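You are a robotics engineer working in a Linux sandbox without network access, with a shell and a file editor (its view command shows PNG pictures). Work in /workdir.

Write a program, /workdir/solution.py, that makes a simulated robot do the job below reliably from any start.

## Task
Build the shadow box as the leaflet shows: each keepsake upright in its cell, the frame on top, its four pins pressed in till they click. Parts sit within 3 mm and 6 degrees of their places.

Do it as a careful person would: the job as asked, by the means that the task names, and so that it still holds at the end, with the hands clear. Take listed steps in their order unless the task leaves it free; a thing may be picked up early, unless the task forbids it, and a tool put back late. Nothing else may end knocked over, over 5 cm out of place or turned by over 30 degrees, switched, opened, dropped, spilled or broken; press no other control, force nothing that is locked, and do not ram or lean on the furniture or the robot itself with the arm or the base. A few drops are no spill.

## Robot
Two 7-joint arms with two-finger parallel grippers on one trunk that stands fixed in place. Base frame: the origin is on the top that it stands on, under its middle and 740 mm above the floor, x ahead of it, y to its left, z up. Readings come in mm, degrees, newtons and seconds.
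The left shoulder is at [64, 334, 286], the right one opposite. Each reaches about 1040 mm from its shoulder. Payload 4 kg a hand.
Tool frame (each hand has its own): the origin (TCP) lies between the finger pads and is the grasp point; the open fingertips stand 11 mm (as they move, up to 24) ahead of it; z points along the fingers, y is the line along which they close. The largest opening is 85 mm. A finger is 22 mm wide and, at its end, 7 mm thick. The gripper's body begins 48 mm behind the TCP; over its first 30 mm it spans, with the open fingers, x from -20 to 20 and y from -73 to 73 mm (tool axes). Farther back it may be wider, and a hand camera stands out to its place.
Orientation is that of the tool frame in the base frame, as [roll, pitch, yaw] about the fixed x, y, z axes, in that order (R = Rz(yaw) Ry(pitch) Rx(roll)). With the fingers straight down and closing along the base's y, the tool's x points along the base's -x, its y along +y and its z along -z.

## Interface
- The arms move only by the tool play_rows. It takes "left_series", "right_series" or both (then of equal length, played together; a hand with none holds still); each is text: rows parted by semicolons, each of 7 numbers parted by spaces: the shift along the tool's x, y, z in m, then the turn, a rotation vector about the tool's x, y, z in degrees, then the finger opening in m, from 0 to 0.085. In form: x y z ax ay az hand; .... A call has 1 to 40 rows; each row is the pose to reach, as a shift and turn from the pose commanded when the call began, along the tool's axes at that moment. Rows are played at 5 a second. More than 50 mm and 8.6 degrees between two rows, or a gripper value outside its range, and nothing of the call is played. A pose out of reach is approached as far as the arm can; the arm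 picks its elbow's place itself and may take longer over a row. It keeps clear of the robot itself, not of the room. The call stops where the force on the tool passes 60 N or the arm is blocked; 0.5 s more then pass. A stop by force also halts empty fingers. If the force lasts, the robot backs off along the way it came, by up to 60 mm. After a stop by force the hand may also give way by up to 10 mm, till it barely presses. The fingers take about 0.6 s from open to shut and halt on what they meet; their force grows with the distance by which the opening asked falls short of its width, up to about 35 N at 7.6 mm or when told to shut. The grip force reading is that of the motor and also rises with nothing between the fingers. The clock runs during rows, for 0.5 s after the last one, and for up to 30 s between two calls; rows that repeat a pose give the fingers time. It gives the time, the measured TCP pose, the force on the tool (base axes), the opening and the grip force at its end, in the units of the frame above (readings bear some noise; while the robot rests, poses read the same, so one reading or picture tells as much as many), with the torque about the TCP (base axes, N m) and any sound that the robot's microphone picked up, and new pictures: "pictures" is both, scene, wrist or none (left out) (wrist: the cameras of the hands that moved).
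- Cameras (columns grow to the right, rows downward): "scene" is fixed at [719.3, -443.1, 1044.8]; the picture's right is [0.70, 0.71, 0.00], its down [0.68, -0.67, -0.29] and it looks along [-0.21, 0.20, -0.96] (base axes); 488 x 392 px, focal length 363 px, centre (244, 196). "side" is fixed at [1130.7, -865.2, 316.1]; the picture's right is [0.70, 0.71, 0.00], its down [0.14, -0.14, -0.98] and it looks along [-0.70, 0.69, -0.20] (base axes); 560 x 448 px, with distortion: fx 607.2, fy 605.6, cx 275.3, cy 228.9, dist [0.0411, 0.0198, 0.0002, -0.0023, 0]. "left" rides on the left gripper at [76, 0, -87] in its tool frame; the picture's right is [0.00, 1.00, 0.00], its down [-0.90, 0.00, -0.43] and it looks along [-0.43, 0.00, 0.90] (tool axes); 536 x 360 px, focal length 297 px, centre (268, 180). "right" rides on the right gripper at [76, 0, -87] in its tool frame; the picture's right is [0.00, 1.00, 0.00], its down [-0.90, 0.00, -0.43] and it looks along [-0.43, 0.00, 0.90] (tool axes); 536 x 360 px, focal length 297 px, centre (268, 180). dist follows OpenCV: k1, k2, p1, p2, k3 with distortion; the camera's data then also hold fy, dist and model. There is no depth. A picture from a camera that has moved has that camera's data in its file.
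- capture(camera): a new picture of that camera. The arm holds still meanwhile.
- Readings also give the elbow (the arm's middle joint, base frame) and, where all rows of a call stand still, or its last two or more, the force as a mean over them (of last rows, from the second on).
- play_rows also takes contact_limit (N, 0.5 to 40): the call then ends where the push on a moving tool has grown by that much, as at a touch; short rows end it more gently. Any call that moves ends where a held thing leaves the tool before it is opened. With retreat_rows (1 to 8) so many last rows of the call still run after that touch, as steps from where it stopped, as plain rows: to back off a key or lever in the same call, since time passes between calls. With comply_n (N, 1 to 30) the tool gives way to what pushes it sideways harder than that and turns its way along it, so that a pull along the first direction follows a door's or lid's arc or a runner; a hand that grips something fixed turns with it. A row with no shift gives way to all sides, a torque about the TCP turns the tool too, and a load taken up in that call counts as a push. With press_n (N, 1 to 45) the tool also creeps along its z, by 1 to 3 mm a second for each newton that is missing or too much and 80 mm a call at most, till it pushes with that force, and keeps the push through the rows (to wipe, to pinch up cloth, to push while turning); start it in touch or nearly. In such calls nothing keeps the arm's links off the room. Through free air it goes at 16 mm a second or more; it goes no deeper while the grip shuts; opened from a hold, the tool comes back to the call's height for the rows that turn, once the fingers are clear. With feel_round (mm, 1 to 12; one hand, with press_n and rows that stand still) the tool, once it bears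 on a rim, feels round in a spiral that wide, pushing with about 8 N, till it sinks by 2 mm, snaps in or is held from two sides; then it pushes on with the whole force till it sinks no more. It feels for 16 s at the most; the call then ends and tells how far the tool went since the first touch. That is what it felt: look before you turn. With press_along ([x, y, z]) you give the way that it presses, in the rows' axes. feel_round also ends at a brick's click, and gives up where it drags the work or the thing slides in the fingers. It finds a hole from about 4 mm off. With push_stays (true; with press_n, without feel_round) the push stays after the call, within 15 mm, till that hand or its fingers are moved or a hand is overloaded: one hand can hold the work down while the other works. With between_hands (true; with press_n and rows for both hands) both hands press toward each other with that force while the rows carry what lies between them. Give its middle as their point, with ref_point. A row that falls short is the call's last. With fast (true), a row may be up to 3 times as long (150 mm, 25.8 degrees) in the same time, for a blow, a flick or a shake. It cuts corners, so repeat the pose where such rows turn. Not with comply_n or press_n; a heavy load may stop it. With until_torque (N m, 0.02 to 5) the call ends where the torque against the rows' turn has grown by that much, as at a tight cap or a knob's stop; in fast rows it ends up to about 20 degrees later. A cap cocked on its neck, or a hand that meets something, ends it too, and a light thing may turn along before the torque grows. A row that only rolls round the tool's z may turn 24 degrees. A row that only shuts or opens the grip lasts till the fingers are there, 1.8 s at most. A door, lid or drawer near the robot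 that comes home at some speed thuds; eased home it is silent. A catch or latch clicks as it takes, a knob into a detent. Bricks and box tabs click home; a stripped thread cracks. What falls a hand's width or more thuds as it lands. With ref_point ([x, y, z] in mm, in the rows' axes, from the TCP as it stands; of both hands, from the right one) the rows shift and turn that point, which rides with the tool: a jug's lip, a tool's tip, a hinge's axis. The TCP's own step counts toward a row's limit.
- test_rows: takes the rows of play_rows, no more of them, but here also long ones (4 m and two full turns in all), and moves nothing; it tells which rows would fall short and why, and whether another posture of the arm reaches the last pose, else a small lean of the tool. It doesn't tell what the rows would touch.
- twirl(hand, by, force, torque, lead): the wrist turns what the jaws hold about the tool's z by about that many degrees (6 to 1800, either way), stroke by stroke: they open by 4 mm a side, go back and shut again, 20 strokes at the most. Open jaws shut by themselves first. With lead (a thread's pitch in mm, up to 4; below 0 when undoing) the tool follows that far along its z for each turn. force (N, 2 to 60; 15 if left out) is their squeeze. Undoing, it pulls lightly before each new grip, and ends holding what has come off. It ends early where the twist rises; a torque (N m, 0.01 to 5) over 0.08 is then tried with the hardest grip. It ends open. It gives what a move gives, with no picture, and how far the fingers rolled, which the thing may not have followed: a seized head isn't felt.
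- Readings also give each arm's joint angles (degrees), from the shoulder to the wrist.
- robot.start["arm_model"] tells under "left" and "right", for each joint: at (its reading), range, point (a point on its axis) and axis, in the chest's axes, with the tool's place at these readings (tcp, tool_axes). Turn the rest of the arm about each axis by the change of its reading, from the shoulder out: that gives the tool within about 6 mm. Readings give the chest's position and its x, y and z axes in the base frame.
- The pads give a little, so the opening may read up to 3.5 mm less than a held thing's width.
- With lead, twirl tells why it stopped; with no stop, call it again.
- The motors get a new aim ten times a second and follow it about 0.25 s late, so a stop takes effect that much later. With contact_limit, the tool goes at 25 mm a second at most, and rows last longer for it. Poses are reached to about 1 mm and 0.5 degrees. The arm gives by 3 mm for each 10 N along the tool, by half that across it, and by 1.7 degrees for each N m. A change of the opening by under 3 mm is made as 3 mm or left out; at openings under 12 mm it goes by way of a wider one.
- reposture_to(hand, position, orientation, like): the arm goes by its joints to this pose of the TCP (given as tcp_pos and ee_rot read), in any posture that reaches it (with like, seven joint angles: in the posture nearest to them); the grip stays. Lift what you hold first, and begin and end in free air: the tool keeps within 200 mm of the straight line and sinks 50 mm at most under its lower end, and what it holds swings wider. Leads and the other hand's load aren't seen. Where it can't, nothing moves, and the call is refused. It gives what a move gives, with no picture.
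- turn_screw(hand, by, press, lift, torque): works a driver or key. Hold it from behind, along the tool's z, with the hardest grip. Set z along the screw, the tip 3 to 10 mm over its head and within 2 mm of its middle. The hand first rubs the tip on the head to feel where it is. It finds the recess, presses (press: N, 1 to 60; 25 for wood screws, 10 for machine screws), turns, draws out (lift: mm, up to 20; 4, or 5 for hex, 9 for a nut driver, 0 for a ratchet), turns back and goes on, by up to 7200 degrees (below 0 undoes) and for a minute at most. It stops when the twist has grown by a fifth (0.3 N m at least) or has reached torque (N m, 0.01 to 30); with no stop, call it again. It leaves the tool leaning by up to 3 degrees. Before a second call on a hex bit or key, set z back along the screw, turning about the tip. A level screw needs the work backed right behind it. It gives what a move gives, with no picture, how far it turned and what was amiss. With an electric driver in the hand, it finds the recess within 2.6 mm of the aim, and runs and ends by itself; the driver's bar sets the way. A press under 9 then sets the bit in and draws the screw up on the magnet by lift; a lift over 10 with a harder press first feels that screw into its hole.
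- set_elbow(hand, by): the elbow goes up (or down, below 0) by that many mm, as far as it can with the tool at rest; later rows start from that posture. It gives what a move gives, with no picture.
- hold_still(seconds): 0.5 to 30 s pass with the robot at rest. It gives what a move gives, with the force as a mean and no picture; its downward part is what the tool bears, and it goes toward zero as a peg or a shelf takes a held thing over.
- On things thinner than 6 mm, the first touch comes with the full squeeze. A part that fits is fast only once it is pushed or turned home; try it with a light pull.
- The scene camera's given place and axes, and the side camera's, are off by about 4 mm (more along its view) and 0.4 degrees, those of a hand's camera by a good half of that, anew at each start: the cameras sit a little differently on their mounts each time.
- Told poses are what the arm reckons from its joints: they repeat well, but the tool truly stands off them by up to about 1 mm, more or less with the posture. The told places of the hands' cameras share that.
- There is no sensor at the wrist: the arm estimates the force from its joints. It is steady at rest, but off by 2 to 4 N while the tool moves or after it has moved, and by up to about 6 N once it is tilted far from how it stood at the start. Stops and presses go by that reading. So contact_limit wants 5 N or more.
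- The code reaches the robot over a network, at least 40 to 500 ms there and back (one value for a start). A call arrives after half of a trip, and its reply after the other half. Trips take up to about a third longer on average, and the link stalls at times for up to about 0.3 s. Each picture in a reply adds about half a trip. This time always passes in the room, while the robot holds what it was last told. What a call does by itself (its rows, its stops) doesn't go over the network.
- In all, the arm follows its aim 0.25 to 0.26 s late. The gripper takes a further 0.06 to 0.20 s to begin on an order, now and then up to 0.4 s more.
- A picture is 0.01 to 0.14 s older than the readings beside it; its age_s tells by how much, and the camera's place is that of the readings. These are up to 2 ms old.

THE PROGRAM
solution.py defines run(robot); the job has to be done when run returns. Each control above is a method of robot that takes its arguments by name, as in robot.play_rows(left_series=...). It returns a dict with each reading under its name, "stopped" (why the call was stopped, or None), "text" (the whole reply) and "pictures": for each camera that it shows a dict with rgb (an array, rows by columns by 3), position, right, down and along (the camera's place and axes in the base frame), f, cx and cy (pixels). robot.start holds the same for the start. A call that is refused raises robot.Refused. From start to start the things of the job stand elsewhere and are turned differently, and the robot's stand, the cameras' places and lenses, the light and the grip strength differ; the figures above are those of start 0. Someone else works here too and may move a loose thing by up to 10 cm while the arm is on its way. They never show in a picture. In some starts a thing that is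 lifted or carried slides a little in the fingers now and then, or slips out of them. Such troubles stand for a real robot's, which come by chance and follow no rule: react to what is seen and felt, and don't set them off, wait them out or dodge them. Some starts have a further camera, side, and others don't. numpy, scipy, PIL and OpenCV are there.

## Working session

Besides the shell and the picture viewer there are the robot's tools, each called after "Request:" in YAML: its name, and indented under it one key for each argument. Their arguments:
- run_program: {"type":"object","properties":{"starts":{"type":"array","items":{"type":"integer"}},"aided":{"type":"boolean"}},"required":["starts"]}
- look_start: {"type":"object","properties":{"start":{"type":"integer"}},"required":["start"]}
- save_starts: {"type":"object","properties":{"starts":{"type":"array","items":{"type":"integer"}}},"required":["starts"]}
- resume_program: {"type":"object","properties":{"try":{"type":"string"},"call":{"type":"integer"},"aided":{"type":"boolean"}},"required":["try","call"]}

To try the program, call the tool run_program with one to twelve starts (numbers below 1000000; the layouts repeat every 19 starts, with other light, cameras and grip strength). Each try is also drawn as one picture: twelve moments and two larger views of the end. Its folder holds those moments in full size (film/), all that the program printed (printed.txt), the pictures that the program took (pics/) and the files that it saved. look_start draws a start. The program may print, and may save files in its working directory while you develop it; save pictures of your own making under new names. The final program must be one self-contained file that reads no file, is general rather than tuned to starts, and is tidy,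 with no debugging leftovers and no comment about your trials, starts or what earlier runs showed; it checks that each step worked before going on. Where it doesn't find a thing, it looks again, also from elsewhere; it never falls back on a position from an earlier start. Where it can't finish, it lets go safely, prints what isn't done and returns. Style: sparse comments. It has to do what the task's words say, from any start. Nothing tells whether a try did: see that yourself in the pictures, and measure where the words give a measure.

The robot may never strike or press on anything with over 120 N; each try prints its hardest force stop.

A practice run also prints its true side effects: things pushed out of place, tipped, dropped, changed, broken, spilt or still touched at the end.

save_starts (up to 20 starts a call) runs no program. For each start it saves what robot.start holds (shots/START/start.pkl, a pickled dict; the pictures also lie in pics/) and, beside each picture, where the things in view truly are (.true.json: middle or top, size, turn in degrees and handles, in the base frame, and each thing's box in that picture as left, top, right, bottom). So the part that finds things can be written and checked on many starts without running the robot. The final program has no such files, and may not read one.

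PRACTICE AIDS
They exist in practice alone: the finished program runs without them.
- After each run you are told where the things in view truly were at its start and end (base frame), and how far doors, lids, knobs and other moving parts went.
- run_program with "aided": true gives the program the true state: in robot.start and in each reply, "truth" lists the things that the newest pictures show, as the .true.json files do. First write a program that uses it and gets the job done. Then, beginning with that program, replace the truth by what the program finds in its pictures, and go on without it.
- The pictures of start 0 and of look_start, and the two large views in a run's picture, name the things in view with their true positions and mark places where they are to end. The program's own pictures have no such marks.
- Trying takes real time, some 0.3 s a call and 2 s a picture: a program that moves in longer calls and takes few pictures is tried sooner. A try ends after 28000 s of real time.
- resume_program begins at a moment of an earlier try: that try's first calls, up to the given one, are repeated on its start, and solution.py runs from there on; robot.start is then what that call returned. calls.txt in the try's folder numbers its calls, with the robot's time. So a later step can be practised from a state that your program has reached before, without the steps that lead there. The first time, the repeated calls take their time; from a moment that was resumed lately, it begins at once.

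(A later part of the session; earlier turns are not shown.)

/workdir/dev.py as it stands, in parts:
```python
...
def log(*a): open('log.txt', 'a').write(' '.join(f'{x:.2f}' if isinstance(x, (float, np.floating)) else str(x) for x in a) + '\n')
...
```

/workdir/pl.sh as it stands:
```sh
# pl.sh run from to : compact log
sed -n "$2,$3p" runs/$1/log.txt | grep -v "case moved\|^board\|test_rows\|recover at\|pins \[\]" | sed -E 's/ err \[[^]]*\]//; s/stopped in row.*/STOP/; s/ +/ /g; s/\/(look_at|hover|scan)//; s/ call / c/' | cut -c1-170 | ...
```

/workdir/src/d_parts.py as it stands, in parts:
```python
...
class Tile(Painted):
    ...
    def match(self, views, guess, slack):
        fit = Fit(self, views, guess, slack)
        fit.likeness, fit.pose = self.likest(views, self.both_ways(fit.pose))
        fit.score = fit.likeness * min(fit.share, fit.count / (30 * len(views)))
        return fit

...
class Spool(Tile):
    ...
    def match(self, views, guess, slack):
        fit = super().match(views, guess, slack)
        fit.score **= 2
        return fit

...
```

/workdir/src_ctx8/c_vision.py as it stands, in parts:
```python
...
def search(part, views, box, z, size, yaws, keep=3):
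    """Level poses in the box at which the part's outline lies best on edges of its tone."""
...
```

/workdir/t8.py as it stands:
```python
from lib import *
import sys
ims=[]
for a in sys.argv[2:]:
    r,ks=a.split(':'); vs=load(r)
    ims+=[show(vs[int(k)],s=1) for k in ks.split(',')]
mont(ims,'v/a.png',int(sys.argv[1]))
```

View /workdir/v/a.png

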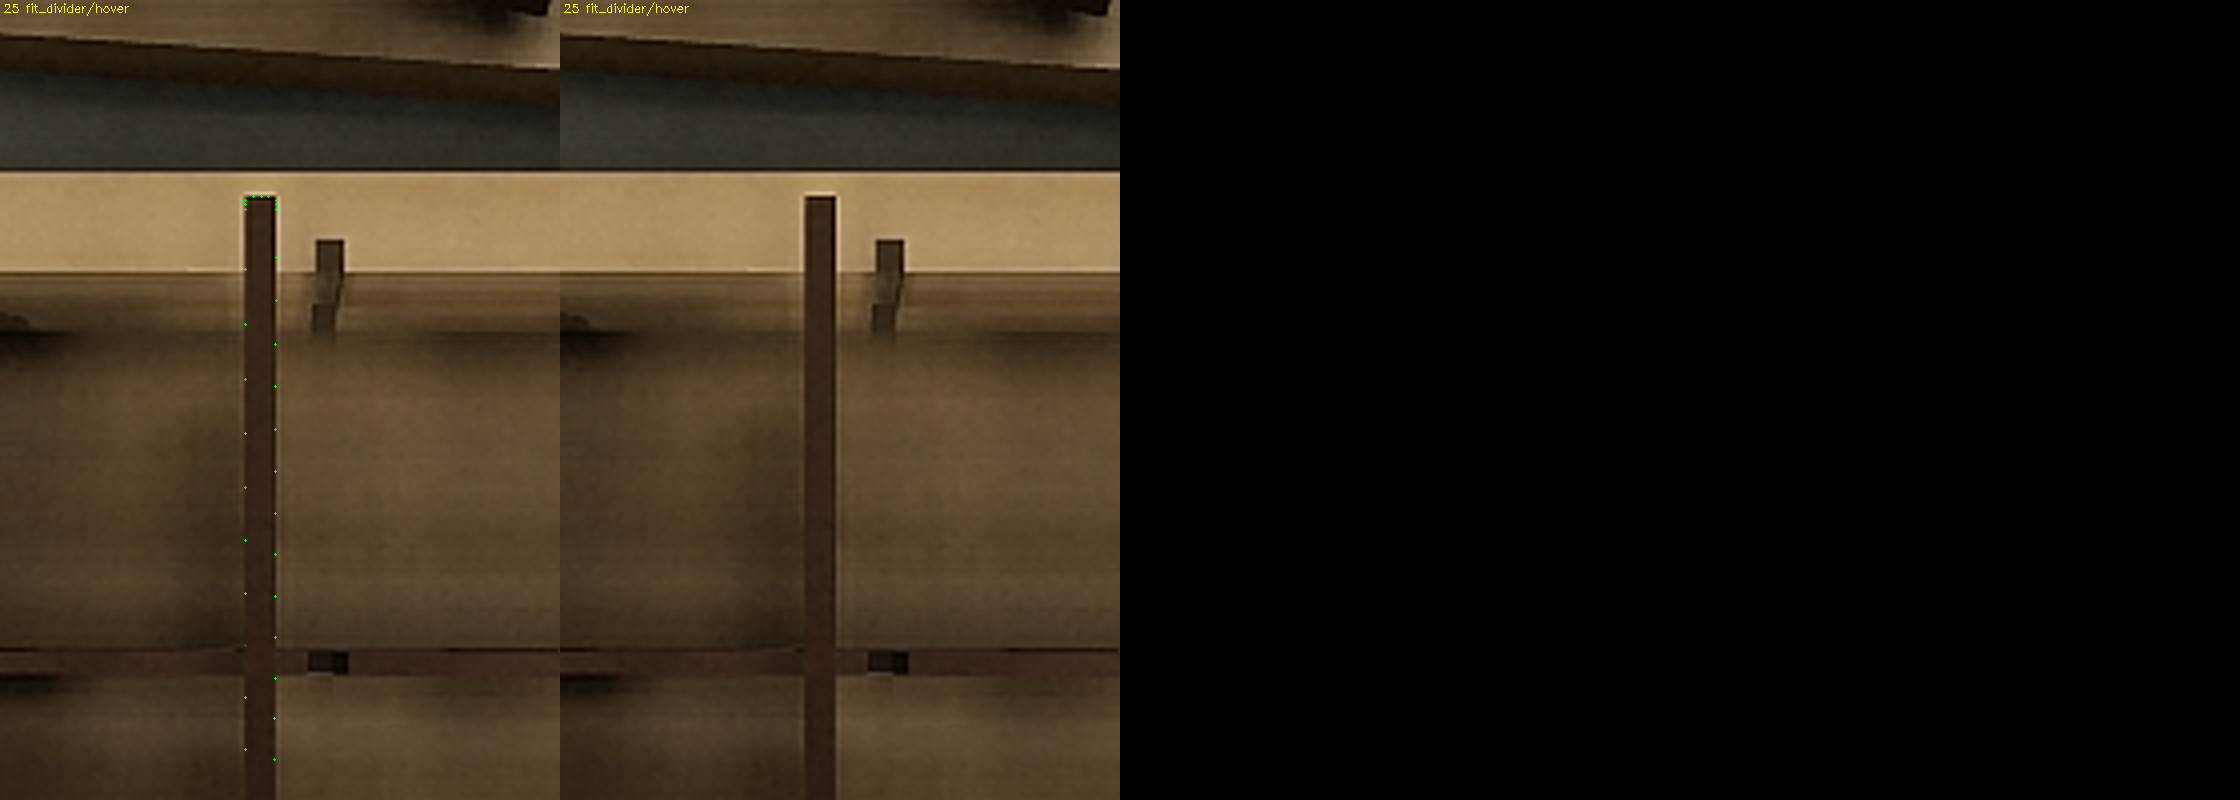

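```bash
cd /workdir; cat > t24.py <<'E'
import re,glob,sys
import numpy as np
for f in sorted(glob.glob('runs/0*/log.txt')):
    r=f.split('/')[1]
    if int(r[:3])<int(sys.argv[1]): continue
    out='';div=False;first=None
    for l in open(f):
        if l.startswith('STEP'):
            div='divider' in l
            if div: out+=' |'+l.split()[2][0]
        if not div: continue
        m=re.search(r'in hand \[([^\]]*)\]',l)
        if m and first is None: first=float(m[1].split()[0])
        m=re.search(r'entered .*err \[([^\]]*)\]',l)
        if m:
            e=np.array(m[1].split(),float)
            out+=' (%.1f,%+.1f)'%(-e[2]*.94+e[0]*.34,e[4]) if abs(e[4])>.35 or -e[2]*.94+e[0]*.34>1 else ' ok'
        m=re.search(r'down (\S+)',l)
        if m and abs(float(m[1]))>1.5: out+=' D%s'%m[1]
    if out: print(r[1:3]+'_'+r[9:],first,out[:230])
E
python3 t24.py 34
```

```text
34_12 2.6  |l ok |l (2.5,+0.1) (1.8,-0.3) (1.2,-0.3) D19.1 ok D12.9 (2.7,+0.1) (1.4,-0.3) D16.9 |l |l |l |l
34_13 0.75  |l ok |l ok |s ok |s ok
34_14 -0.75  |l ok |l ok |s ok |s ok
34_15 -2.06  |l |l |l (1.1,+0.3) D16.1 ok D15.8 ok D16.2 ok D16.4 ok D16.8 (0.8,+0.4) D16.8 |l (1.4,-0.2) D27.8 ok D11.0 ok D10.7 ok D10.8 ok D16.9 ok |l |l |l |l |l
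34_18 0.23  |l ok |l ok |s |s |s |s |s (1.8,+0.5) D15.2
34_19 2.51  |l ok |l ok |s ok |s okTraceback (most recent call last):
  File "/workdir/t24.py", line 19, in <module>
    if m and abs(float(m[1]))>1.5: out+=' D%s'%m[1]
                 ~~~~~^^^^^^
ValueError: could not convert string to float: 'on'
```

```bash
cd /workdir; sed -i "s/r'down (\\\\S+)'/r'down (-?[0-9.]+)'/" t24.py; python3 t24.py 36
```

```text
43_12 0.6  |l ok |l ok |s ok |s ok
43_13 -5.35  |l (2.7,+0.7) ok |l ok |s ok |s ok
43_14 -0.65  |l ok |l ok D3.1 ok |s ok |s (2.0,-0.6) ok
43_15 0.91  |l ok |l ok |s ok |s ok
43_18 0.3  |l ok |l ok |s ok |s (2.0,-0.2) ok
43_19 0.31  |l ok |l ok |s ok |s ok
43_3 2.05  |l (0.5,-0.5) D12.1 ok |l ok |s ok |s ok
43_4 0.9  |l ok |l ok |s ok |s ok
43_5 -1.84  |l (1.8,+0.6) ok |l ok |s ok |s ok
43_6 -13.47  |l (2.3,+0.6) ok |l ok |s (2.0,-0.7) (3.4,+0.0) ok |s ok
43_8 1.16  |l ok |l ok |s ok |s ok
43_9 -1.66  |l ok |l (2.8,+0.8) ok |s ok |s ok D1.7 ok
46_32 -8.25  |l (2.5,+0.8) ok |l ok |s ok |s ok
46_4 -0.1  |l ok |l ok |s ok |s ok
47_4 0.44  |l ok |l ok |s ok |s ok
47_57 -1.23  |l ok |l (2.4,+0.8) ok |s ok |s ok
48_4 0.03  |l ok |l ok |s ok |s ok
48_58 -2.06  |l ok |l ok |s (2.7,+0.7) (2.3,+0.9) (1.9,+1.1) (2.7,+0.7) (2.5,+0.7) (2.5,+0.8) |s (2.9,+0.6) (2.4,+0.8) (2.3,+0.5) (2.4,+0.5) (2.5,+0.6) (2.3,+0.9) |s ok |s (2.6,+0.8) (3.0,+0.6) (2.7,+0.6) (3.2,+0.6) (2.4,+0.9) (2.7,-0.3) |s (
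48_59 0.2  |l ok |l ok |s ok |s ok
48_60 0.42  |l ok |l (2.3,+0.8) ok |s ok |s ok
48_62 1.44  |l ok |l ok |s ok |s ok
48_63 -0.39  |l ok |l ok |s ok |s ok
48_64 1.9  |l ok |l ok |s ok |s ok
48_65 0.2  |l (2.0,+0.8) ok |l ok |s ok D10.3 ok |s ok
48_66 0.03  |l ok |l ok |s ok |s ok
48_67 -0.4  |l ok |l ok |s ok |s ok
48_68 -2.72  |l (3.3,+0.1) ok |l ok |s (2.2,+0.7) (2.2,+0.7) (2.6,+0.6) (2.1,+0.7) (2.3,+0.6) ok |s ok
48_69 1.24  |l ok |l ok D2.4 ok |s ok |s ok D3.4 ok
```

```bash
cd /workdir; ./pl.sh 048_start62 1 900 | grep -B9 -A4 "does not click" | cut -c1-150; echo ======; ./pl.sh 048_start64 1 900 | grep -B9 -A10 "SETBACK" | cut -c1-150; echo ======; ./pl.sh 048_start65 1 900 | grep -B5 -A5 "SETBACK" | cut -c1-150; grep -B3 -A1 "blocked" runs/048_start65/trace.txt | cut -c1-250
```

```text
 peck 6.1 at [ 589.1 -318.9 71.7] F [-1.2 -0.9 0. ] w 12.90 
 in 7.5 at [ 590.1 -318.8 70.3] F [-2.6 -0.5 7.9] w 12.90 
 elbow right [ 24.8 44.8 41.2 85.8 -34.7 63.3 8.8]
 #76 press_pin r c456 pressed 10.9 at [ 593.3 -299.2 94.3] F [ 1.1 -1.2 28.1] w 0.00 
 pressed 10.5 at [ 594.2 -299.3 93.9] F [ 0.9 -0.5 31.5] w 0.00 
 pressed 10.3 at [ 594.3 -299.4 93.7] F [-1. -1.4 37.1] w 0.00 
 pressed 10.1 at [ 594.5 -299.5 93.5] F [-2.7 -1.6 42. ] w 0.00 
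 pressed 9.9 at [ 594.7 -299.5 93.3] F [-4.8 -1.5 47.5] w 0.00 
 pressed 9.6 at [ 595.2 -300.8 93. ] F [-5.9 -2.6 52. ] w 0.00 
SETBACK a pin it does not click 
STEP a pin 891.60
 #77 press_pin r c469 pressed 9.9 at [ 594. -297.7 93.4] F [ 1.1 0.1 25.7] w 0.00 
 pressed 10.1 at [ 594.8 -297.5 93.6] F [ 0.5 -0.1 30.9] w 0.00 
 pressed 9.8 at [ 595.1 -297.7 93.3] F [-1.8 0. 36.3] w 0.00 
 pressed 9.7 at [ 595.2 -297.7 93.2] F [-3.2 -0.1 39.8] w 0.00 
 pressed 9.6 at [ 595.4 -297.8 93.1] F [-5. -0.2 44.8] w 0.00 
 pressed 9.5 at [ 595.7 -297.9 93. ] F [-6. -1.1 49.6] w 0.00 
SETBACK a pin it does not click 
STEP a pin 912.30
 #78 press_pin r c482 pressed 6.4 at [ 589.9 -297.9 89.8] F [-3.5 1.3 23.7] w 0.00 
 pressed 6.2 at [ 590.2 -297.9 89.6] F [-5.3 1.2 28.8] w 0.00 
 pressed 5.8 at [ 590.5 -298. 89.2] F [-6. 0.4 33.5] w 0.00 
======
 hole [-0.72 -0.24] 1.00 11.00
 peck -4.2 at [ 643.3 -124.9 80.7] F [-2.5 -4.1 -2.3] w 12.90 STOP
 peck -0.2 at [ 643.6 -129.1 81.6] F [-2.7 -1.1 -2.6] w 12.90 STOP
 peck 1.1 at [ 643.3 -127.7 81.2] F [-2.1 -0.2 -2.9] w 12.90 STOP
 peck 1.3 at [ 644.2 -132.2 81. ] F [-6. -2.3 -1.1] w 12.90 STOP
 peck 1.0 at [ 641.7 -130.7 81.3] F [-3.2 -2.4 -3.5] w 12.90 STOP
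 peck 4.6 at [ 645.8 -130.2 77.7] F [-2.3 -2.4 0.3] w 12.90 
 in 4.9 at [ 646.4 -130.3 77.4] F [-4.6 -3.7 9.3] w 12.90 
 #93 press_pin r c646 pressed -8.4 at [ 637.8 -103.5 75.5] F [-2. -0.7 0.3] w 0.00 
SETBACK a pin it is not in its hole 
STEP a pin 1293.40
 #94 pin_views r c654 #95 pin_views r c657 #96 pin_views l c663 #97 pin_views l c666 #98 pin_views r c672pins [('lying', 675.0, 19.0, 7.0, 66, 0.5)]
 plan right 4.02 0.00 13
 #99 look_at_pin r c675 close [('lying', 682.2, 22.3, 6.3, 73, 0.84)]
 plan right 4.02 0.00 13
 #100 take_pin r c679 two views [-0.13 -0.16 -0.01 0.43 0.57 -0. ] 0.78
 gripped at [679. 11.2 26.2] F [-2.6 0.2 1.2] w 12.90 
 elbow right [-24.7 82.9 -49.9 55.1 -21. 75.1 108.3]
 #101 insert_pin r c689 in hand [-0.74 0.15 0.2 0.14 -0.14 0. ] 0.96 52.00 12.90
 hole [0.27 0.47] 1.00 13.00
======
 plan right 6.00 0.00 13
 #92 look_at_pin r c590 close [('lying', 307.7, -221.0, 14.3, -122, 0.83)]
 plan right 4.38 0.00 13
 #93 take_pin r c597 two views [ 0.01 -0.01 -0.05 1.17 -2.32 -0. ] 0.92
 gripped at [ 313.8 -210.5 34.6] F [ 0.7 -2.6 5.2] w 12.70 
SETBACK a pin STOP
STEP a pin 1150.50
 #94 pin_views r c614pins [('lying', 308.0, -223.0, 15.0, -118, 0.63)]
 plan right 7.00 0.00 13
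 #95 look_at_pin r c618 close [('lying', 307.9, -222.0, 14.3, -122, 0.83)]
 plan right 7.38 0.00 13
601 1128.3 right at [ 314.3 -210.9   50.1] rot [179.9, 15.1, 59.6] q [ 10.3  37.5 -30.7 123.5  35.4  44.   -8.5] F [-1.2 -2.7  1.3] w 12.7 []
602 1131.4 right at [ 425.  -164.3  120.5] rot [147.5, -9.1, 21.9] q [ 39.2  33.9 -13.6 112.9  50.   56.8 -68.8] F [-1.1 -1.1  2.9] w 12.7 []
603 1134.4 right at [ 572.8 -102.3  120.7] rot [165.1, -71.5, -23.8] q [  63.2   60.3   12.7   93.9   70.4   67.5 -145.1] F [-1.9 -1.4  4.5] w 12.7 []
604 1135.7 right at [586.3 -98.6  95.7] rot [179.3, -75.4, -38.9] q [  63.8   66.3   14.6   89.9   70.7   68.1 -151.6] F [-0.5  0.4  4.9] w 12.7 ['the right forearm leant on something, up to 16 N', 'stopped in row 2 (right hand): the arm was blocked;
605 1138.8 right at [ 449.9 -155.3  120. ] rot [144.3, -18.6, 16.2] q [ 45.4  37.   -7.9 110.9  54.4  57.6 -82.8] F [-0.3 -0.8  2.6] w 12.7 []
```

```bash
cd /workdir; sed -n '/#75 /,/#79 /p' runs/048_start62/log.txt | cut -c1-150 | sed -E 's/ err \[[^]]*\]//'| grep -v "pressed 9\|pressed 10.[135]"; rm -f v/a.png; python3 t8.py 2 048_start62:75,76,77,78
```

```text
    #75 insert_pin/hover r call 445
  in hand [-1.22 -0.03  0.39 -0.69  0.76  0.  ] 0.64 39.52 12.90
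  hole [-0.02  0.08] 0.00 0.00
  case moved [ 3.42  0.25 -0.02 -0.14] 0.96 127.92 [0.13 0.1  0.08]
   peck 6.1 at [ 589.1 -318.9   71.7] F [-1.2 -0.9  0. ] w 12.90  
   in 7.5 at [ 590.1 -318.8   70.3] F [-2.6 -0.5  7.9] w 12.90  
  elbow right [ 24.8  44.8  41.2  85.8 -34.7  63.3   8.8]
    #76 press_pin/hover r call 456
  case moved [-0.12 -0.24  0.04 -0.19] 1.00 56.00 [0.1  0.2  0.07]
   pressed 10.9 at [ 593.3 -299.2   94.3] F [ 1.1 -1.2 28.1] w 0.00  
SETBACK a pin it does not click 
   recover at [ 585.7 -298.6  114. ] F [ 0.4  0.  -0.2] w 0.00  
STEP a pin 891.60
    #77 press_pin/hover r call 469
  case moved [ 0.93 -0.13  0.06  0.03] 1.00 56.00 [0.1  0.25 0.07]
SETBACK a pin it does not click 
   recover at [ 587.2 -298.   114. ] F [-0.6  0.5 -0.3] w 0.00  
STEP a pin 912.30
    #78 press_pin/hover r call 482
  case moved [ 0.24 -0.67 -0.1  -0.05] 1.00 57.00 [0.09 0.18 0.07]
   pressed 6.4 at [ 589.9 -297.9   89.8] F [-3.5  1.3 23.7] w 0.00  
   pressed 6.2 at [ 590.2 -297.9   89.6] F [-5.3  1.2 28.8] w 0.00  
   pressed 5.8 at [ 590.5 -298.    89.2] F [-6.   0.4 33.5] w 0.00  
   pressed 5.5 at [ 590.9 -297.9   88.9] F [-7.2  0.4 36.8] w 0.00  
   pressed 5.1 at [ 590.9 -297.6   88.5] F [-8.   1.  41.2] w 0.00  
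   pressed -1.0 at [ 588.6 -293.9   82.4] F [-10.6   4.2  39.2] w 0.00  ['heard: snap']
    cp 3 call 490
STEP a pin 929.80
    #79 pin_views/scan r call 493
```

View /workdir/v/a.png

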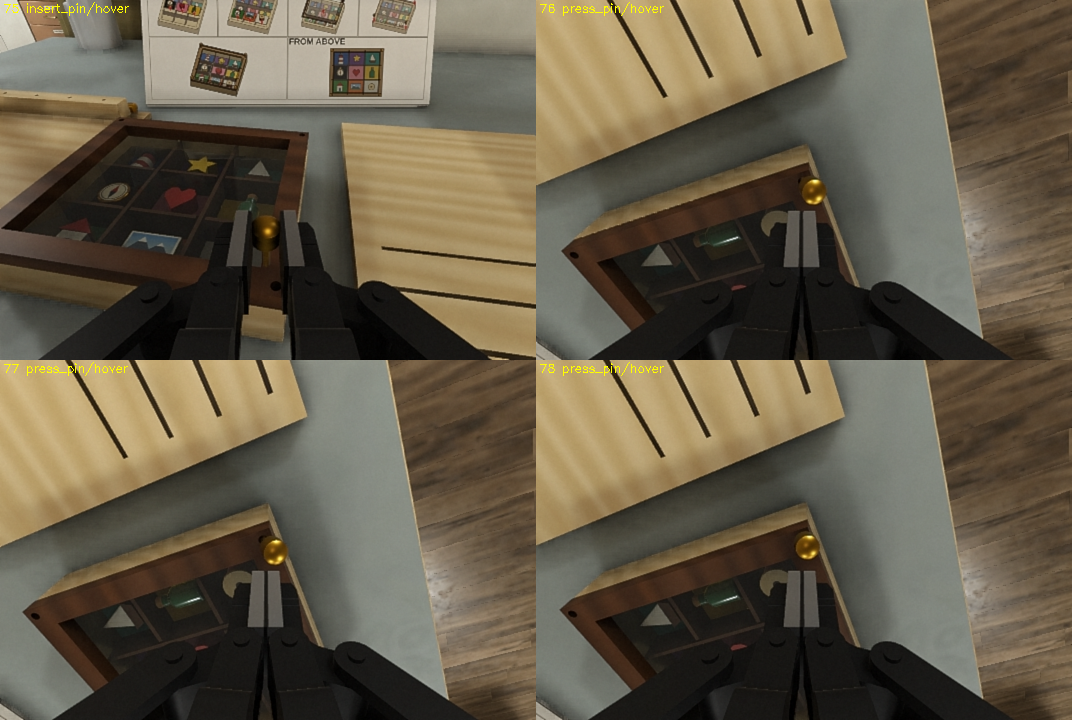

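```bash
cd /workdir; cat > t25.py <<'E'
import re,glob,sys
import numpy as np
for f in sorted(glob.glob('runs/0*/log.txt')):
    r=f.split('/')[1]
    if int(r[:3])<int(sys.argv[1]): continue
    out='';p=0;n=0
    for l in open(f):
        if ' peck ' in l: p+=1
        m=re.match(r'\s+in (-?[0-9.]+) at.*F \[([^\]]*)\]',l)
        if m: out+=' | p%d in%s'%(p,m[1]); p=0;n=0
        m=re.match(r'\s+pressed (-?[0-9.]+) at.*err \[([^\]]*)\] F \[([^\]]*)\]',l)
        if m:
            n+=1; e=np.array(m[2].split(),float)
            if n==1 or 'snap' in l: out+=' %s/%.0fN/%.0f%s'%(m[1],float(m[3].split()[2]),np.hypot(*e[:2]),'*' if 'snap' in l else '')
    if out: print(r[1:3]+'_'+r[9:],out[:230])
E
python3 t25.py 46
```

```text
46_32  | p1 in11.4 -0.1/13N/1* | p1 in10.9 0.1/18N/1* | p1 in10.6 -0.3/20N/2* | p1 in10.1 -0.4/19N/1*
47_57  | p1 in11.0 -0.5/11N/1* | p1 in7.2 6.7/22N/3 0.2/46N/5* | p1 in11.2 -0.4/20N/1* | p1 in11.4 -0.3/17N/1*
48_4  | p1 in11.4 -1.2/13N/1* | p1 in11.5 -1.5/19N/1* | p1 in9.7 -1.1/19N/0* | p6 in8.9 3.3/21N/2 -1.4/23N/2*
48_58  | p1 in12.0 -0.2/15N/1* | p1 in8.0 3.3/19N/2 -1.0/16N/1* | p1 in11.3 3.7/21N/2 -1.3/21N/1* | p1 in11.7 -1.2/11N/1*
48_59  | p1 in11.2 -0.5/15N/2* | p3 in11.0 0.1/13N/1* | p1 in11.3 4.2/17N/2 0.2/16N/1* | p1 in11.7 -0.5/15N/0*
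48_62  | p1 in7.5 10.9/28N/8 -1.0/39N/5* | p1 in10.9 -1.2/12N/1* | p1 in11.5 -0.6/19N/1* | p1 in10.1 -0.7/17N/1*
48_63  | p1 in11.8 -0.1/15N/2* | p1 in11.1 -0.8/18N/1* | p1 in9.3 3.4/19N/2 -1.1/17N/1* | p1 in7.6 3.6/25N/2 -1.1/29N/1*
48_64  | p1 in10.4 -0.7/12N/1* | p1 in10.7 -1.1/14N/0* | p1 in7.7 3.4/20N/3 -1.3/26N/3* | p22 in4.9 -8.4/0N/0 | p14 in8.7 4.0/15N/3 -0.9/16N/2*
48_65  | p1 in10.2 4.3/20N/3 -0.2/18N/2* | p1 in11.3 -0.7/19N/1* | p1 in10.6 -0.5/18N/0* | p1 in10.3 4.7/20N/2 -0.2/17N/1*
48_66  | p1 in11.9 -0.5/13N/1* | p1 in11.8 -0.4/18N/0* | p1 in11.9 -0.7/16N/0*
48_67  | p1 in11.6 -0.8/14N/1* | p1 in11.3 0.0/11N/1* | p1 in12.0 3.7/17N/3 -0.6/15N/2* | p1 in11.5 -0.6/14N/1*
48_68  | p1 in11.0 -0.3/14N/1* | p1 in11.0 -1.3/18N/0* | p1 in11.0 -0.2/14N/1* | p1 in10.9 -0.9/17N/1*
48_69  | p2 in12.9 4.8/18N/2 -0.6/21N/2* | p1 in12.0 -0.4/11N/1* | p1 in10.1 -0.7/18N/0* | p1 in10.8 -0.6/16N/1*
```

```bash
cd /workdir; for s in 58:boat 59:boat 63:lighthouse 68:compass; do echo "== $s"; ./pl.sh 048_start${s%:*} 1 900 | awk -v n=${s#*:} '/^STEP/{p=($3==n)} p' | grep -v elbow | head -24 | cut -c1-150; done; grep test_rows runs/048_start58/log.txt | head -3 | cut -c1-220
```

```text
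== 58:boat
STEP the boat 981.30
 located [ 161.2 -322.8 9.1 -164.7 0.1] 0.61
 #104 bring_near r c570 relay 4.90 4.12 [[382.0, -107.0, 8.0], [340.0, -191.0, 8.0], [311.0, -220.0, 8.0], [278.0, -194.0, 8.0]]
 plan left 4.90 1.25 33.30
 #105 see_tile l c576 seen [ 161.9 -320.4 7.4 -163.8 15.5] 0.76
SETBACK the boat it is out of reach 
STEP the boat 1004.90
 located None 0
 #106 look_at_case r c584 #107 inspect r c586 rests [ 0. 2.73 9.83 0. -40.49 175.39] 0.50
 #108 bring_near r c589 relay 11.46 10.39 [[382.0, -108.0, 8.0], [340.0, -192.0, 8.0], [310.0, -220.0, 8.0], [278.0, -194.0, 8.0]]
 plan right 10.39 1.00 25.60
 #109 see_tile r c592 seen [ 504.4 -260.1 21.9 -179.8 1.2] 0.01
SETBACK the boat it is no longer where it was 
STEP the boat 1038.40
 located None 0
 #111 inspect r c599 rests [ 0. 2.73 9.83 0. -40.49 175.39] 0.00
 #112 inspect r c601 rests [ -0. 4.03 12.43 0. -52.63 172.13] 0.00
 #113 inspect r c603 rests [ 0. 4.03 12.43 0. -52.63 172.13] 0.00
 #114 inspect r c605 rests [ -0. 4.03 12.43 0. -52.63 172.13] 0.00
 located [ 395.3 -186.1 9. -102.6 0.1] 0.14
 #115 locate r c608 located [ 160.9 -322.9 9.1 -164.9 0.3] 0.61
 #116 bring_near r c611 relay 5.95 4.12 [[382.0, -108.0, 8.0], [340.0, -192.0, 8.0], [308.0, -218.0, 8.0], [274.0, -194.0, 8.0]]
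 plan left 4.12 2.00 33.30
 #117 see_tile l c618 seen [ 160.3 -320.6 8.4 -164.3 12.2] 0.66
== 59:boat
STEP the boat 409.20
 located [ 161.5 -283.4 8.2 3.6 1.1] 0.81
 #36 bring_near r c192 relay 5.07 4.03 [[331.0, -107.0, 8.0], [305.0, -139.0, 8.0], [271.0, -117.0, 8.0], [271.0, -161.0, 8.0]]
 plan left 4.03 1.25 33.30
 #37 see_tile l c198 seen [ 160.9 -281.7 9.5 2.7 2.4] 0.83
 gripped at [ 162.6 -282.5 40.7] F [-2.8 0.2 0.8] w 33.20 
SETBACK the boat it slipped out of the fingers 
STEP the boat 448.30
 located None 0
 #38 look_at_case r c210 #39 inspect r c212 rests [ 3.14 -0. 11.58 -40.49 0. 175.39] 0.00
 #40 inspect r c214 rests [ -3.14 0. 11.58 40.49 -0. 175.39] 0.50
 #41 inspect r c216 rests [ 3.14 -0. 11.58 -0. -26. -0. ] 0.00
 located [ 473.8 -241.9 9. -174.6 0. ] 0.00
 #42 locate r c219 located [ 160.9 -283.3 8.3 3.5 0.6] 0.79
 #43 bring_near r c222 relay 6.06 4.04 [[331.0, -107.0, 8.0], [309.0, -141.0, 8.0], [277.0, -115.0, 8.0], [271.0, -155.0, 8.0]]
 plan left 5.37 3.25 33.30
 #44 see_tile l c229 seen [ 159.7 -281.8 10.3 2.6 0.4] 0.95
 gripped at [ 170.5 -280.8 38.9] F [-3.3 0.6 3.1] w 33.20 
 laid at [ 340.9 -106.6 39.1] F [-1.5 0.9 2.3] w 33.20 
 plan right 1.62 0.00 25.60
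 #45 see_tile r c245 seen [ 333.5 -107.4 8.5 0.6 0.6] 0.91
 gripped at [ 333.1 -114.6 42.5] F [ 1. 0.9 -1.9] w 26.00 
 #46 set_tile r c252 in hand [ 0.85 1.12 -0.66 -0.53 -0.53 0.01] 1.00 37.00 26.00
 entered at [ 460.1 -124.4 60.6] F [-1. 1.1 -2.2] w 26.00 
== 63:lighthouse
STEP the lighthouse 271.70
 located [ 297.7 -204.9 8.6 -2.9 0.4] 0.86
 plan right 0.70 0.25 19
 #30 see_tile r c149 seen [ 298.5 -205.9 9.7 -3.2 0.1] 0.93
 gripped at [ 298.8 -209.4 37. ] F [-1.2 1. 1.9] w 18.40 
 #31 set_tile r c155 in hand [-0. 0. -0. 0. 0. 0.] 0.00 0.00 17.20
SETBACK the lighthouse it does not sit in the fingers as it should 
STEP the lighthouse 292.40
 located None 0
 #32 look_at_case r c159 located [ 383.1 -197.8 9.1 -7.7 0.1] 0.11
 #33 locate r c163 located [ 299.2 -207.5 8.7 -3.3 0.2] 0.83
 plan right 0.72 0.25 19
 #34 see_tile r c167 seen [ 299.7 -207.6 10.2 -3.4 0.4] 0.96
 gripped at [ 300. -211.5 36.8] F [2.4 1.4 3.8] w 18.40 
 #35 set_tile r c173 in hand [-0.32 0.55 -0.63 2.01 1.07 1.21] 1.00 40.00 18.40
 entered at [ 498.7 -140.9 55.1] F [0.9 1.5 1.3] w 18.40 
 down 0, short by 0.4 at [ 498.7 -141. 36.3] F [0.9 1.6 2.1] w 18.40 
 #36 inspect r c180 rests [ 0. -0. 0. -0. -0. 0.] 0.95
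 cp 13 c180
== 68:compass
STEP the compass 568.60
 located [ 113.2 -104.2 8.1 57. 2.8] 0.48
 #54 bring_near r c308 relay 4.42 2.32 [[333.0, -106.0, 8.0], [267.0, -192.0, 8.0], [235.0, -219.0, 8.0], [181.0, -269.0, 8.0]]
 plan left 2.32 0.00 26
 #55 see_tile l c314 seen [ 113.4 -106. 7.6 56.2 10.8] 0.50
 plan left 2.27 0.25 26
 #56 see_tile l c317 seen [ 113.3 -105.8 7.9 56.2 11.4] 0.38
SETBACK the compass it is no longer where it was 
STEP the compass 610.30
 located None 0
 #57 look_at_case r c324 located [ 518. -267.1 40.9 99.6 1.1] 0.10
 #58 locate r c327 located [ 469.9 -267.5 36. 9.2 0.2] 0.32
 #59 locate r c330 located [ 469.9 -267.5 36. 9.2 0.2] 0.32
 #60 locate l c336 located [ 114. -105.7 7. 55.5 2.5] 0.34
 #61 locate r c342 located [ 114. -105.7 7. 55.5 2.5] 0.34
 #62 locate l c348 located [ 114. -105.7 7. 55.5 2.5] 0.34
 #63 locate r c354 located [ 114. -105.7 7. 55.5 2.5] 0.34
 #64 bring_near r c357 relay 5.16 2.32 [[333.0, -106.0, 8.0], [267.0, -193.0, 8.0], [235.0, -219.0, 8.0], [182.0, -269.0, 8.0]]
 plan left 2.60 0.25 26
 #65 see_tile l c365 seen [ 114. -106.6 7.6 56.2 11. ] 0.79
 plan left 3.02 1.00 26
 #66 see_tile l c368 seen [ 113.7 -106.1 8. 56.4 12. ] 0.72
 gripped at [ 114.2 -111.4 37.3] F [-2.3 1.5 1.3] w 25.50 
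 laid at [ 340.9 -107. 38.7] F [-0.7 3.5 0.5] w 25.50 
  test_rows right hand would fall short: row 10, 11, 12, 13, 14, 15 (row 10: joint 6, 7 at its end (1 is at the shoulder); short by 21.0 mm and 90.0 degrees; another posture of the arm reaches the last pose)
  test_rows right hand would fall short: row 10, 11, 12, 13, 14 (row 10: joint 6, 7 at its end (1 is at the shoulder); short by 25.0 mm and 77.0 degrees; another posture of the arm reaches the last pose)
  test_rows right hand would fall short: row 10, 11, 12, 13, 14, 15 (row 10: joint 6, 7 at its end (1 is at the shoulder); short by 21.0 mm and 91.0 degrees; another posture of the arm reaches the last pose)
```

```bash
cd /workdir && ls && wc -l src/*.py && cat src/b_arm.py
```

```text
__pycache__
base.py
build.py
dev.py
e1.py
e10.py
e11.py
e12.py
e2.py
e3.py
e4.py
e5.py
e6.py
e7.py
e8.py
e9.py
ed.py
exp.py
inhand.py
kin.py
lf.py
lg.py
lib.py
log.txt
mont.py
ortho.py
pics
pl.sh
rs.py
runs
shots
solution.py
src
src_ctx3
src_ctx4
src_ctx5
src_ctx6
src_ctx7
src_ctx8
start0
t1.py
t10.py
t11.py
t12.py
t13.py
t14.py
t15.py
t16.py
t17.py
t18.py
t19.py
t2.py
t20.py
t21.py
t22.py
t23.py
t24.py
t25.py
t3.py
t4.py
t5.py
t6.py
t7.py
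t8.py
t9.py
tiles.pkl
trace.txt
tt.py
v
  122 src/a_geometry.py
  233 src/b_arm.py
  263 src/c_vision.py
  409 src/d_parts.py
  308 src/e_bench.py
  524 src/f_job.py
 1859 total


# ---------------------------------------------------------------- arms

WRIST = 309.5
HAND = np.array([[70, 0, -100, 34], [0, 0, -80, 40], [0, 0, -140, 45], [0, 0, -220, 46], [0, 0, -WRIST, 56]])
GUARD = np.vstack([HAND, [[0, 30, -40, 45], [0, -30, -40, 45], [0, 0, -100, 55], [0, 0, -220, 55]]])
PARKED = {"left": shift(330, 230, 380) @ pointing(180), "right": shift(230, -680, 350) @ pointing(110)}
READY = {"left": shift(330, -80, 330) @ pointing(120), "right": shift(330, -180, 330) @ pointing(180, 20)}
ALOFT = 190.


class Chain:
    """Kinematics of one arm, from the model that the robot gives at the start."""

    def __init__(self, start, side):
        model = start["arm_model"][side]
        chest = pose(start["chest position"], np.array(start["chest axes"]).T)
        self.zero = np.array(model["at"])
        self.low, self.high = np.array(model["range"]).T
        self.points = apply(chest, model["point"])
        self.axes = unit(np.array(model["axis"]) @ chest[:3, :3].T)
        self.tool = chest @ pose(model["tcp"], np.array(model["tool_axes"]).T)

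    def forward(self, q):
        turns = Rotation.from_rotvec(self.axes * np.radians(q - self.zero)[:, None]).as_matrix()
        T, points, axes = np.eye(4), [], []
        for point, axis, R in zip(self.points, self.axes, turns):
            points.append(apply(T, point))
            axes.append(T[:3, :3] @ axis)
            T = T @ pose(point - R @ point, R)
        return T @ self.tool, np.array(points), np.array(axes)

    def bearing(self, T):
        wrist = apply(T, (0, 0, -WRIST)) - self.points[0]
        return np.degrees(np.arctan2(wrist[1], wrist[0]))

    def inverse(self, T, swivel=0.):
        """Joint angles with the elbow up and the third joint at swivel, or None."""
        if not 240 < norm(apply(T, (0, 0, -WRIST)) - self.points[1]) < 734:
            return None
        q = np.array([self.bearing(T) * self.axes[0, 2], 30, swivel, 90, 0, 60, 0])
        q[6] = between(self.forward(q)[0], T)[5]
        free = [0, 1, 3, 4, 5, 6]
        for _ in range(40):
            here, points, axes = self.forward(q)
            error = np.r_[(T - here)[:3, 3] / 300, Rotation.from_matrix((T @ inv(here))[:3, :3]).as_rotvec()]
            if np.abs(error).max() < 2e-3:
                return wrap(q)
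            J = np.c_[np.cross(axes, here[:3, 3] - points) / 300, axes].T[:, free]
            d = np.linalg.solve(J.T @ J + 1e-4 * np.eye(6), J.T @ error)
            q[free] += np.degrees(d) * min(1, 0.5 / np.abs(d).max())
        return None

    def strain(self, T):
        """0 for an easy pose, more near a joint's end or a singular wrist, inf out of reach."""
        q = self.inverse(T)
        if q is None or not (14 < q[3] < 141 and 2 < q[5] < 112 and abs(q[4]) < 110 and abs(q[6]) < 168):
            return np.inf
        return (max(0, q[3] - 130) + max(0, 35 - q[3]) / 2 + max(0, 20 - q[5])
                + max(0, abs(q[6]) - 150) / 2 + max(0, abs(q[4]) - 45) / 5) / 10


class Arm:
    def __init__(self, robot, side):
        self.robot, self.side = robot, side
        self.chain = Chain(robot.start, side)
        self.read(robot.start)
        self.aim = self.at
        self.opening, self.bulky = min(85., self.width), False
        self.mount = inv(self.at) @ camera_pose(robot.start["pictures"][side])
        self.correction = np.eye(4)
        self.gain = np.ones(3, np.float32)

    def read(self, reply):
        side = self.side
        self.reply = reply
        axes = Rotation.from_euler("xyz", reply[side + "_ee_rot"], degrees=True).as_matrix()
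        self.at = pose(reply[side + "_tcp_pos"], axes)
        self.width = reply[side + "_grip_width"]
        self.force = np.array(reply[side + "_force"])
        self.moment = np.array(reply[side + "_moment"])
        self.q = np.array(reply[side + "_joint angles"])
        self.elbow = np.array(reply[side + "_elbow"])

    def rows(self, way):
        return {self.side + "_series": "; ".join(
            " ".join(f"{v:.6f}" for v in [*between(self.aim, T) / [1e3, 1e3, 1e3, 1, 1, 1], opening / 1e3])
            for T, opening in way)}

    def play(self, poses, opening=None, **options):
        """One row for each pose. True if the last one was reached."""
        self.opening = self.opening if opening is None else float(np.clip(opening, 0, 85))
        alarms = 0
        while poses:
            part, poses = poses[:40], poses[40:]
            self.read(self.robot.play_rows(**self.rows([(T, self.opening) for T in part]), **options))
            stopped = self.reply["stopped"] or ""
            row = int((re.findall(r"row (\d+)", stopped) or [len(part)])[0])
            if "left the tool" in stopped:
                self.aim, alarms = self.at, alarms + 1
                if not self.holds() or alarms > 3:
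                    raise Setback("it slipped out of the fingers")
                poses = self.line(part[row - 1]) + part[row:] + poses
            elif "on the row's line" in stopped:
                A, B = ([self.aim] + part)[row - 1:row + 1]
                way = between(A, B)
                self.aim = A @ step(way * (between(A, self.at)[:3] @ way[:3]) / max(way[:3] @ way[:3], 1e-3))
                return False
            elif stopped or "out of reach" in self.reply["text"]:
                self.aim = self.at
                return False
            else:
                self.aim = part[-1]
        return True

    def holds(self):
        return self.width > self.opening + 0.55

    def bumped(self):
        stopped = self.reply["stopped"]
        return bool(stopped) and "robot's body" not in stopped

    def line(self, goal, start=None, stride=30., swing=7.):
        start = self.aim if start is None else start
        d = between(start, goal)
        n = max(1, int(np.ceil(max(norm(d[:3]) / stride, norm(d[3:]) / swing))))
        return [start @ step(d * k / n) for k in range(1, n + 1)]

    def move(self, goal, opening=None, stride=30., **options):
        return self.play(self.line(goal, stride=stride), opening, **options)

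    def through(self, goals, stride, swing, **options):
        way = []
        for goal in goals:
            way += self.line(goal, way[-1] if way else None, stride, swing)
        return self.play(way, **options)

    def grip(self, opening):
        self.play([self.aim] * 3, opening)
        return self.width

    def route(self, goal, height, start=None, q=None):
        """Up, across and down, turning the way that keeps the last joint in its range.

        A bulky load is kept level; otherwise the wrist takes the shortest way.
        """
        start, q = (self.aim, self.q) if start is None else (start, q)
        A, B = (at_height(T, max(height, T[2, 3])) for T in (start, goal))
        target = self.chain.inverse(goal)
        yaws = [yaw_of(T @ DOWN) for T in (A, B)]
        leans = [between(pointing(yaw), T) if self.bulky else between(np.eye(4), T @ inv(pointing(yaw)))
                 for T, yaw in zip((A, B), yaws)]
        spin = wrap(yaws[1] - yaws[0])
        if target is not None and abs(target[6]) < 170:
            sense = self.chain.axes[0, 2]
            expected = sense * (target[[0, 4, 6]].sum() - q[[0, 4, 6]].sum() + 0.7 * q[2])
            spin += 360 * round((expected - spin) / 360)
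        n = int(np.ceil(max(1, norm((B - A)[:3, 3]) / 38, (abs(spin) + norm((leans[1] - leans[0])[3:])) / 8)))
        across = []
        for t in np.arange(1, n + 1) / n:
            lean, upright = turn(*(leans[0] * (1 - t) + leans[1] * t)[3:]), pointing(yaws[0] + spin * t)
            across.append(shift(*(A * (1 - t) + B * t)[:3, 3]) @ (upright @ lean if self.bulky else lean @ upright))
        up = self.line(A, start) if A[2, 3] > start[2, 3] + 1 else []
        return up + across + (self.line(goal, B) if B[2, 3] > goal[2, 3] + 1 else [])

    def rise(self, z, stride=30.):
        """Straight up or, where that is out of reach, slanting homeward."""
        if self.aim[2, 3] < z - 1 and not self.move(at_height(self.aim, z), stride=stride) and not self.bumped():
            home = (READY[self.side] - self.aim)[:3, 3]
            self.move(shift(*(home * (z - self.aim[2, 3]) / home[2])) @ self.aim, stride=stride)
        return self.aim[2, 3] > z - 3

    def lift_elbow(self):
        shoulder = self.chain.points[1]
        axis = unit(apply(self.at, (0, 0, -WRIST)) - shoulder)
        out = self.elbow - shoulder - axis * (axis @ (self.elbow - shoulder))
        if norm(out) * norm(axis[:2]) - out[2] > 22:
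            log('  elbow', self.side, self.q)
            self.read(self.robot.set_elbow(hand=self.side, by=300))

    def travel(self, goal, height=0., opening=None, exactly=True):
        """By rows where they get there, else by the joints, high over the bench.

        The rows go in stages, as the elbow sinks while the hand turns.
        """
        def arrives(way):
            for first in range(0, len(way), 12):
                stage = self.line(way[first], stride=40, swing=8.3) + way[first + 1:first + 12]
                reached = self.play(stage, opening)
                if self.bumped() or norm(between(self.aim, stage[-1])) > 20:
                    return False
                self.lift_elbow()
            return reached or not exactly or self.move(goal)

        there = arrives(self.route(goal, height))
        if not there and not self.bumped() and self.rise(ALOFT):
            log('  by the joints', self.side, self.q)
            high = at_height(goal, max(goal[2, 3], ALOFT))
            vias = (shift(*(t * (READY[self.side] - high)[:3, 3])) @ high for t in (0, 0.3, 0.6, 1))
            self.reposture(next((T for T in vias if self.chain.strain(T) < np.inf), READY[self.side]))
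            there = arrives(self.route(goal, max(height, goal[2, 3] + 20)))
        if not there:
            raise Setback(self.reply["stopped"] or f"the {self.side} hand did not get where it was sent")
        self.aim = self.aim @ step(0.25 * between(self.aim, self.at))

    def detour(self, goals, height, opening):
        """Asks the robot about the way to these poses: 0 if it is free, 2 if it takes another posture, else inf."""
        way, start, q = [], self.aim, self.q
        for goal in goals:
            way += self.route(goal, height, start, q)[-2::-4][::-1] + [goal]
            start, q = goal, self.chain.inverse(goal)
        text = self.robot.test_rows(**self.rows([(T, opening) for T in way[:40]]))["text"]
        log('  test_rows', text[:200]) if "every row is in reach" not in text else None
        if "every row is in reach" in text:
            return 0
        return 2 if "another posture" in text and "would meet" not in text else np.inf

    def reposture(self, goal):
        q = self.chain.inverse(goal)
        angles = Rotation.from_matrix(goal[:3, :3]).as_euler("xyz", degrees=True)
        self.read(self.robot.reposture_to(hand=self.side, position=goal[:3, 3].tolist(),
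                                          orientation=angles.tolist(), like=q.tolist()))
        self.aim = self.at if self.reply["stopped"] else goal

    def look(self):
        picture = self.robot.capture(camera=self.side)["pictures"][self.side]
        return View(picture, self)

    def camera_on(self, point, distance, axes, row=130):
        """Tool pose with these axes that shows the point in the given row of the picture."""
        seen = apply(self.mount, unit(np.array([0, (row - 180) / 297, 1])) * distance)
        return shift(*(np.asarray(point) - apply(axes, seen))) @ axes
```

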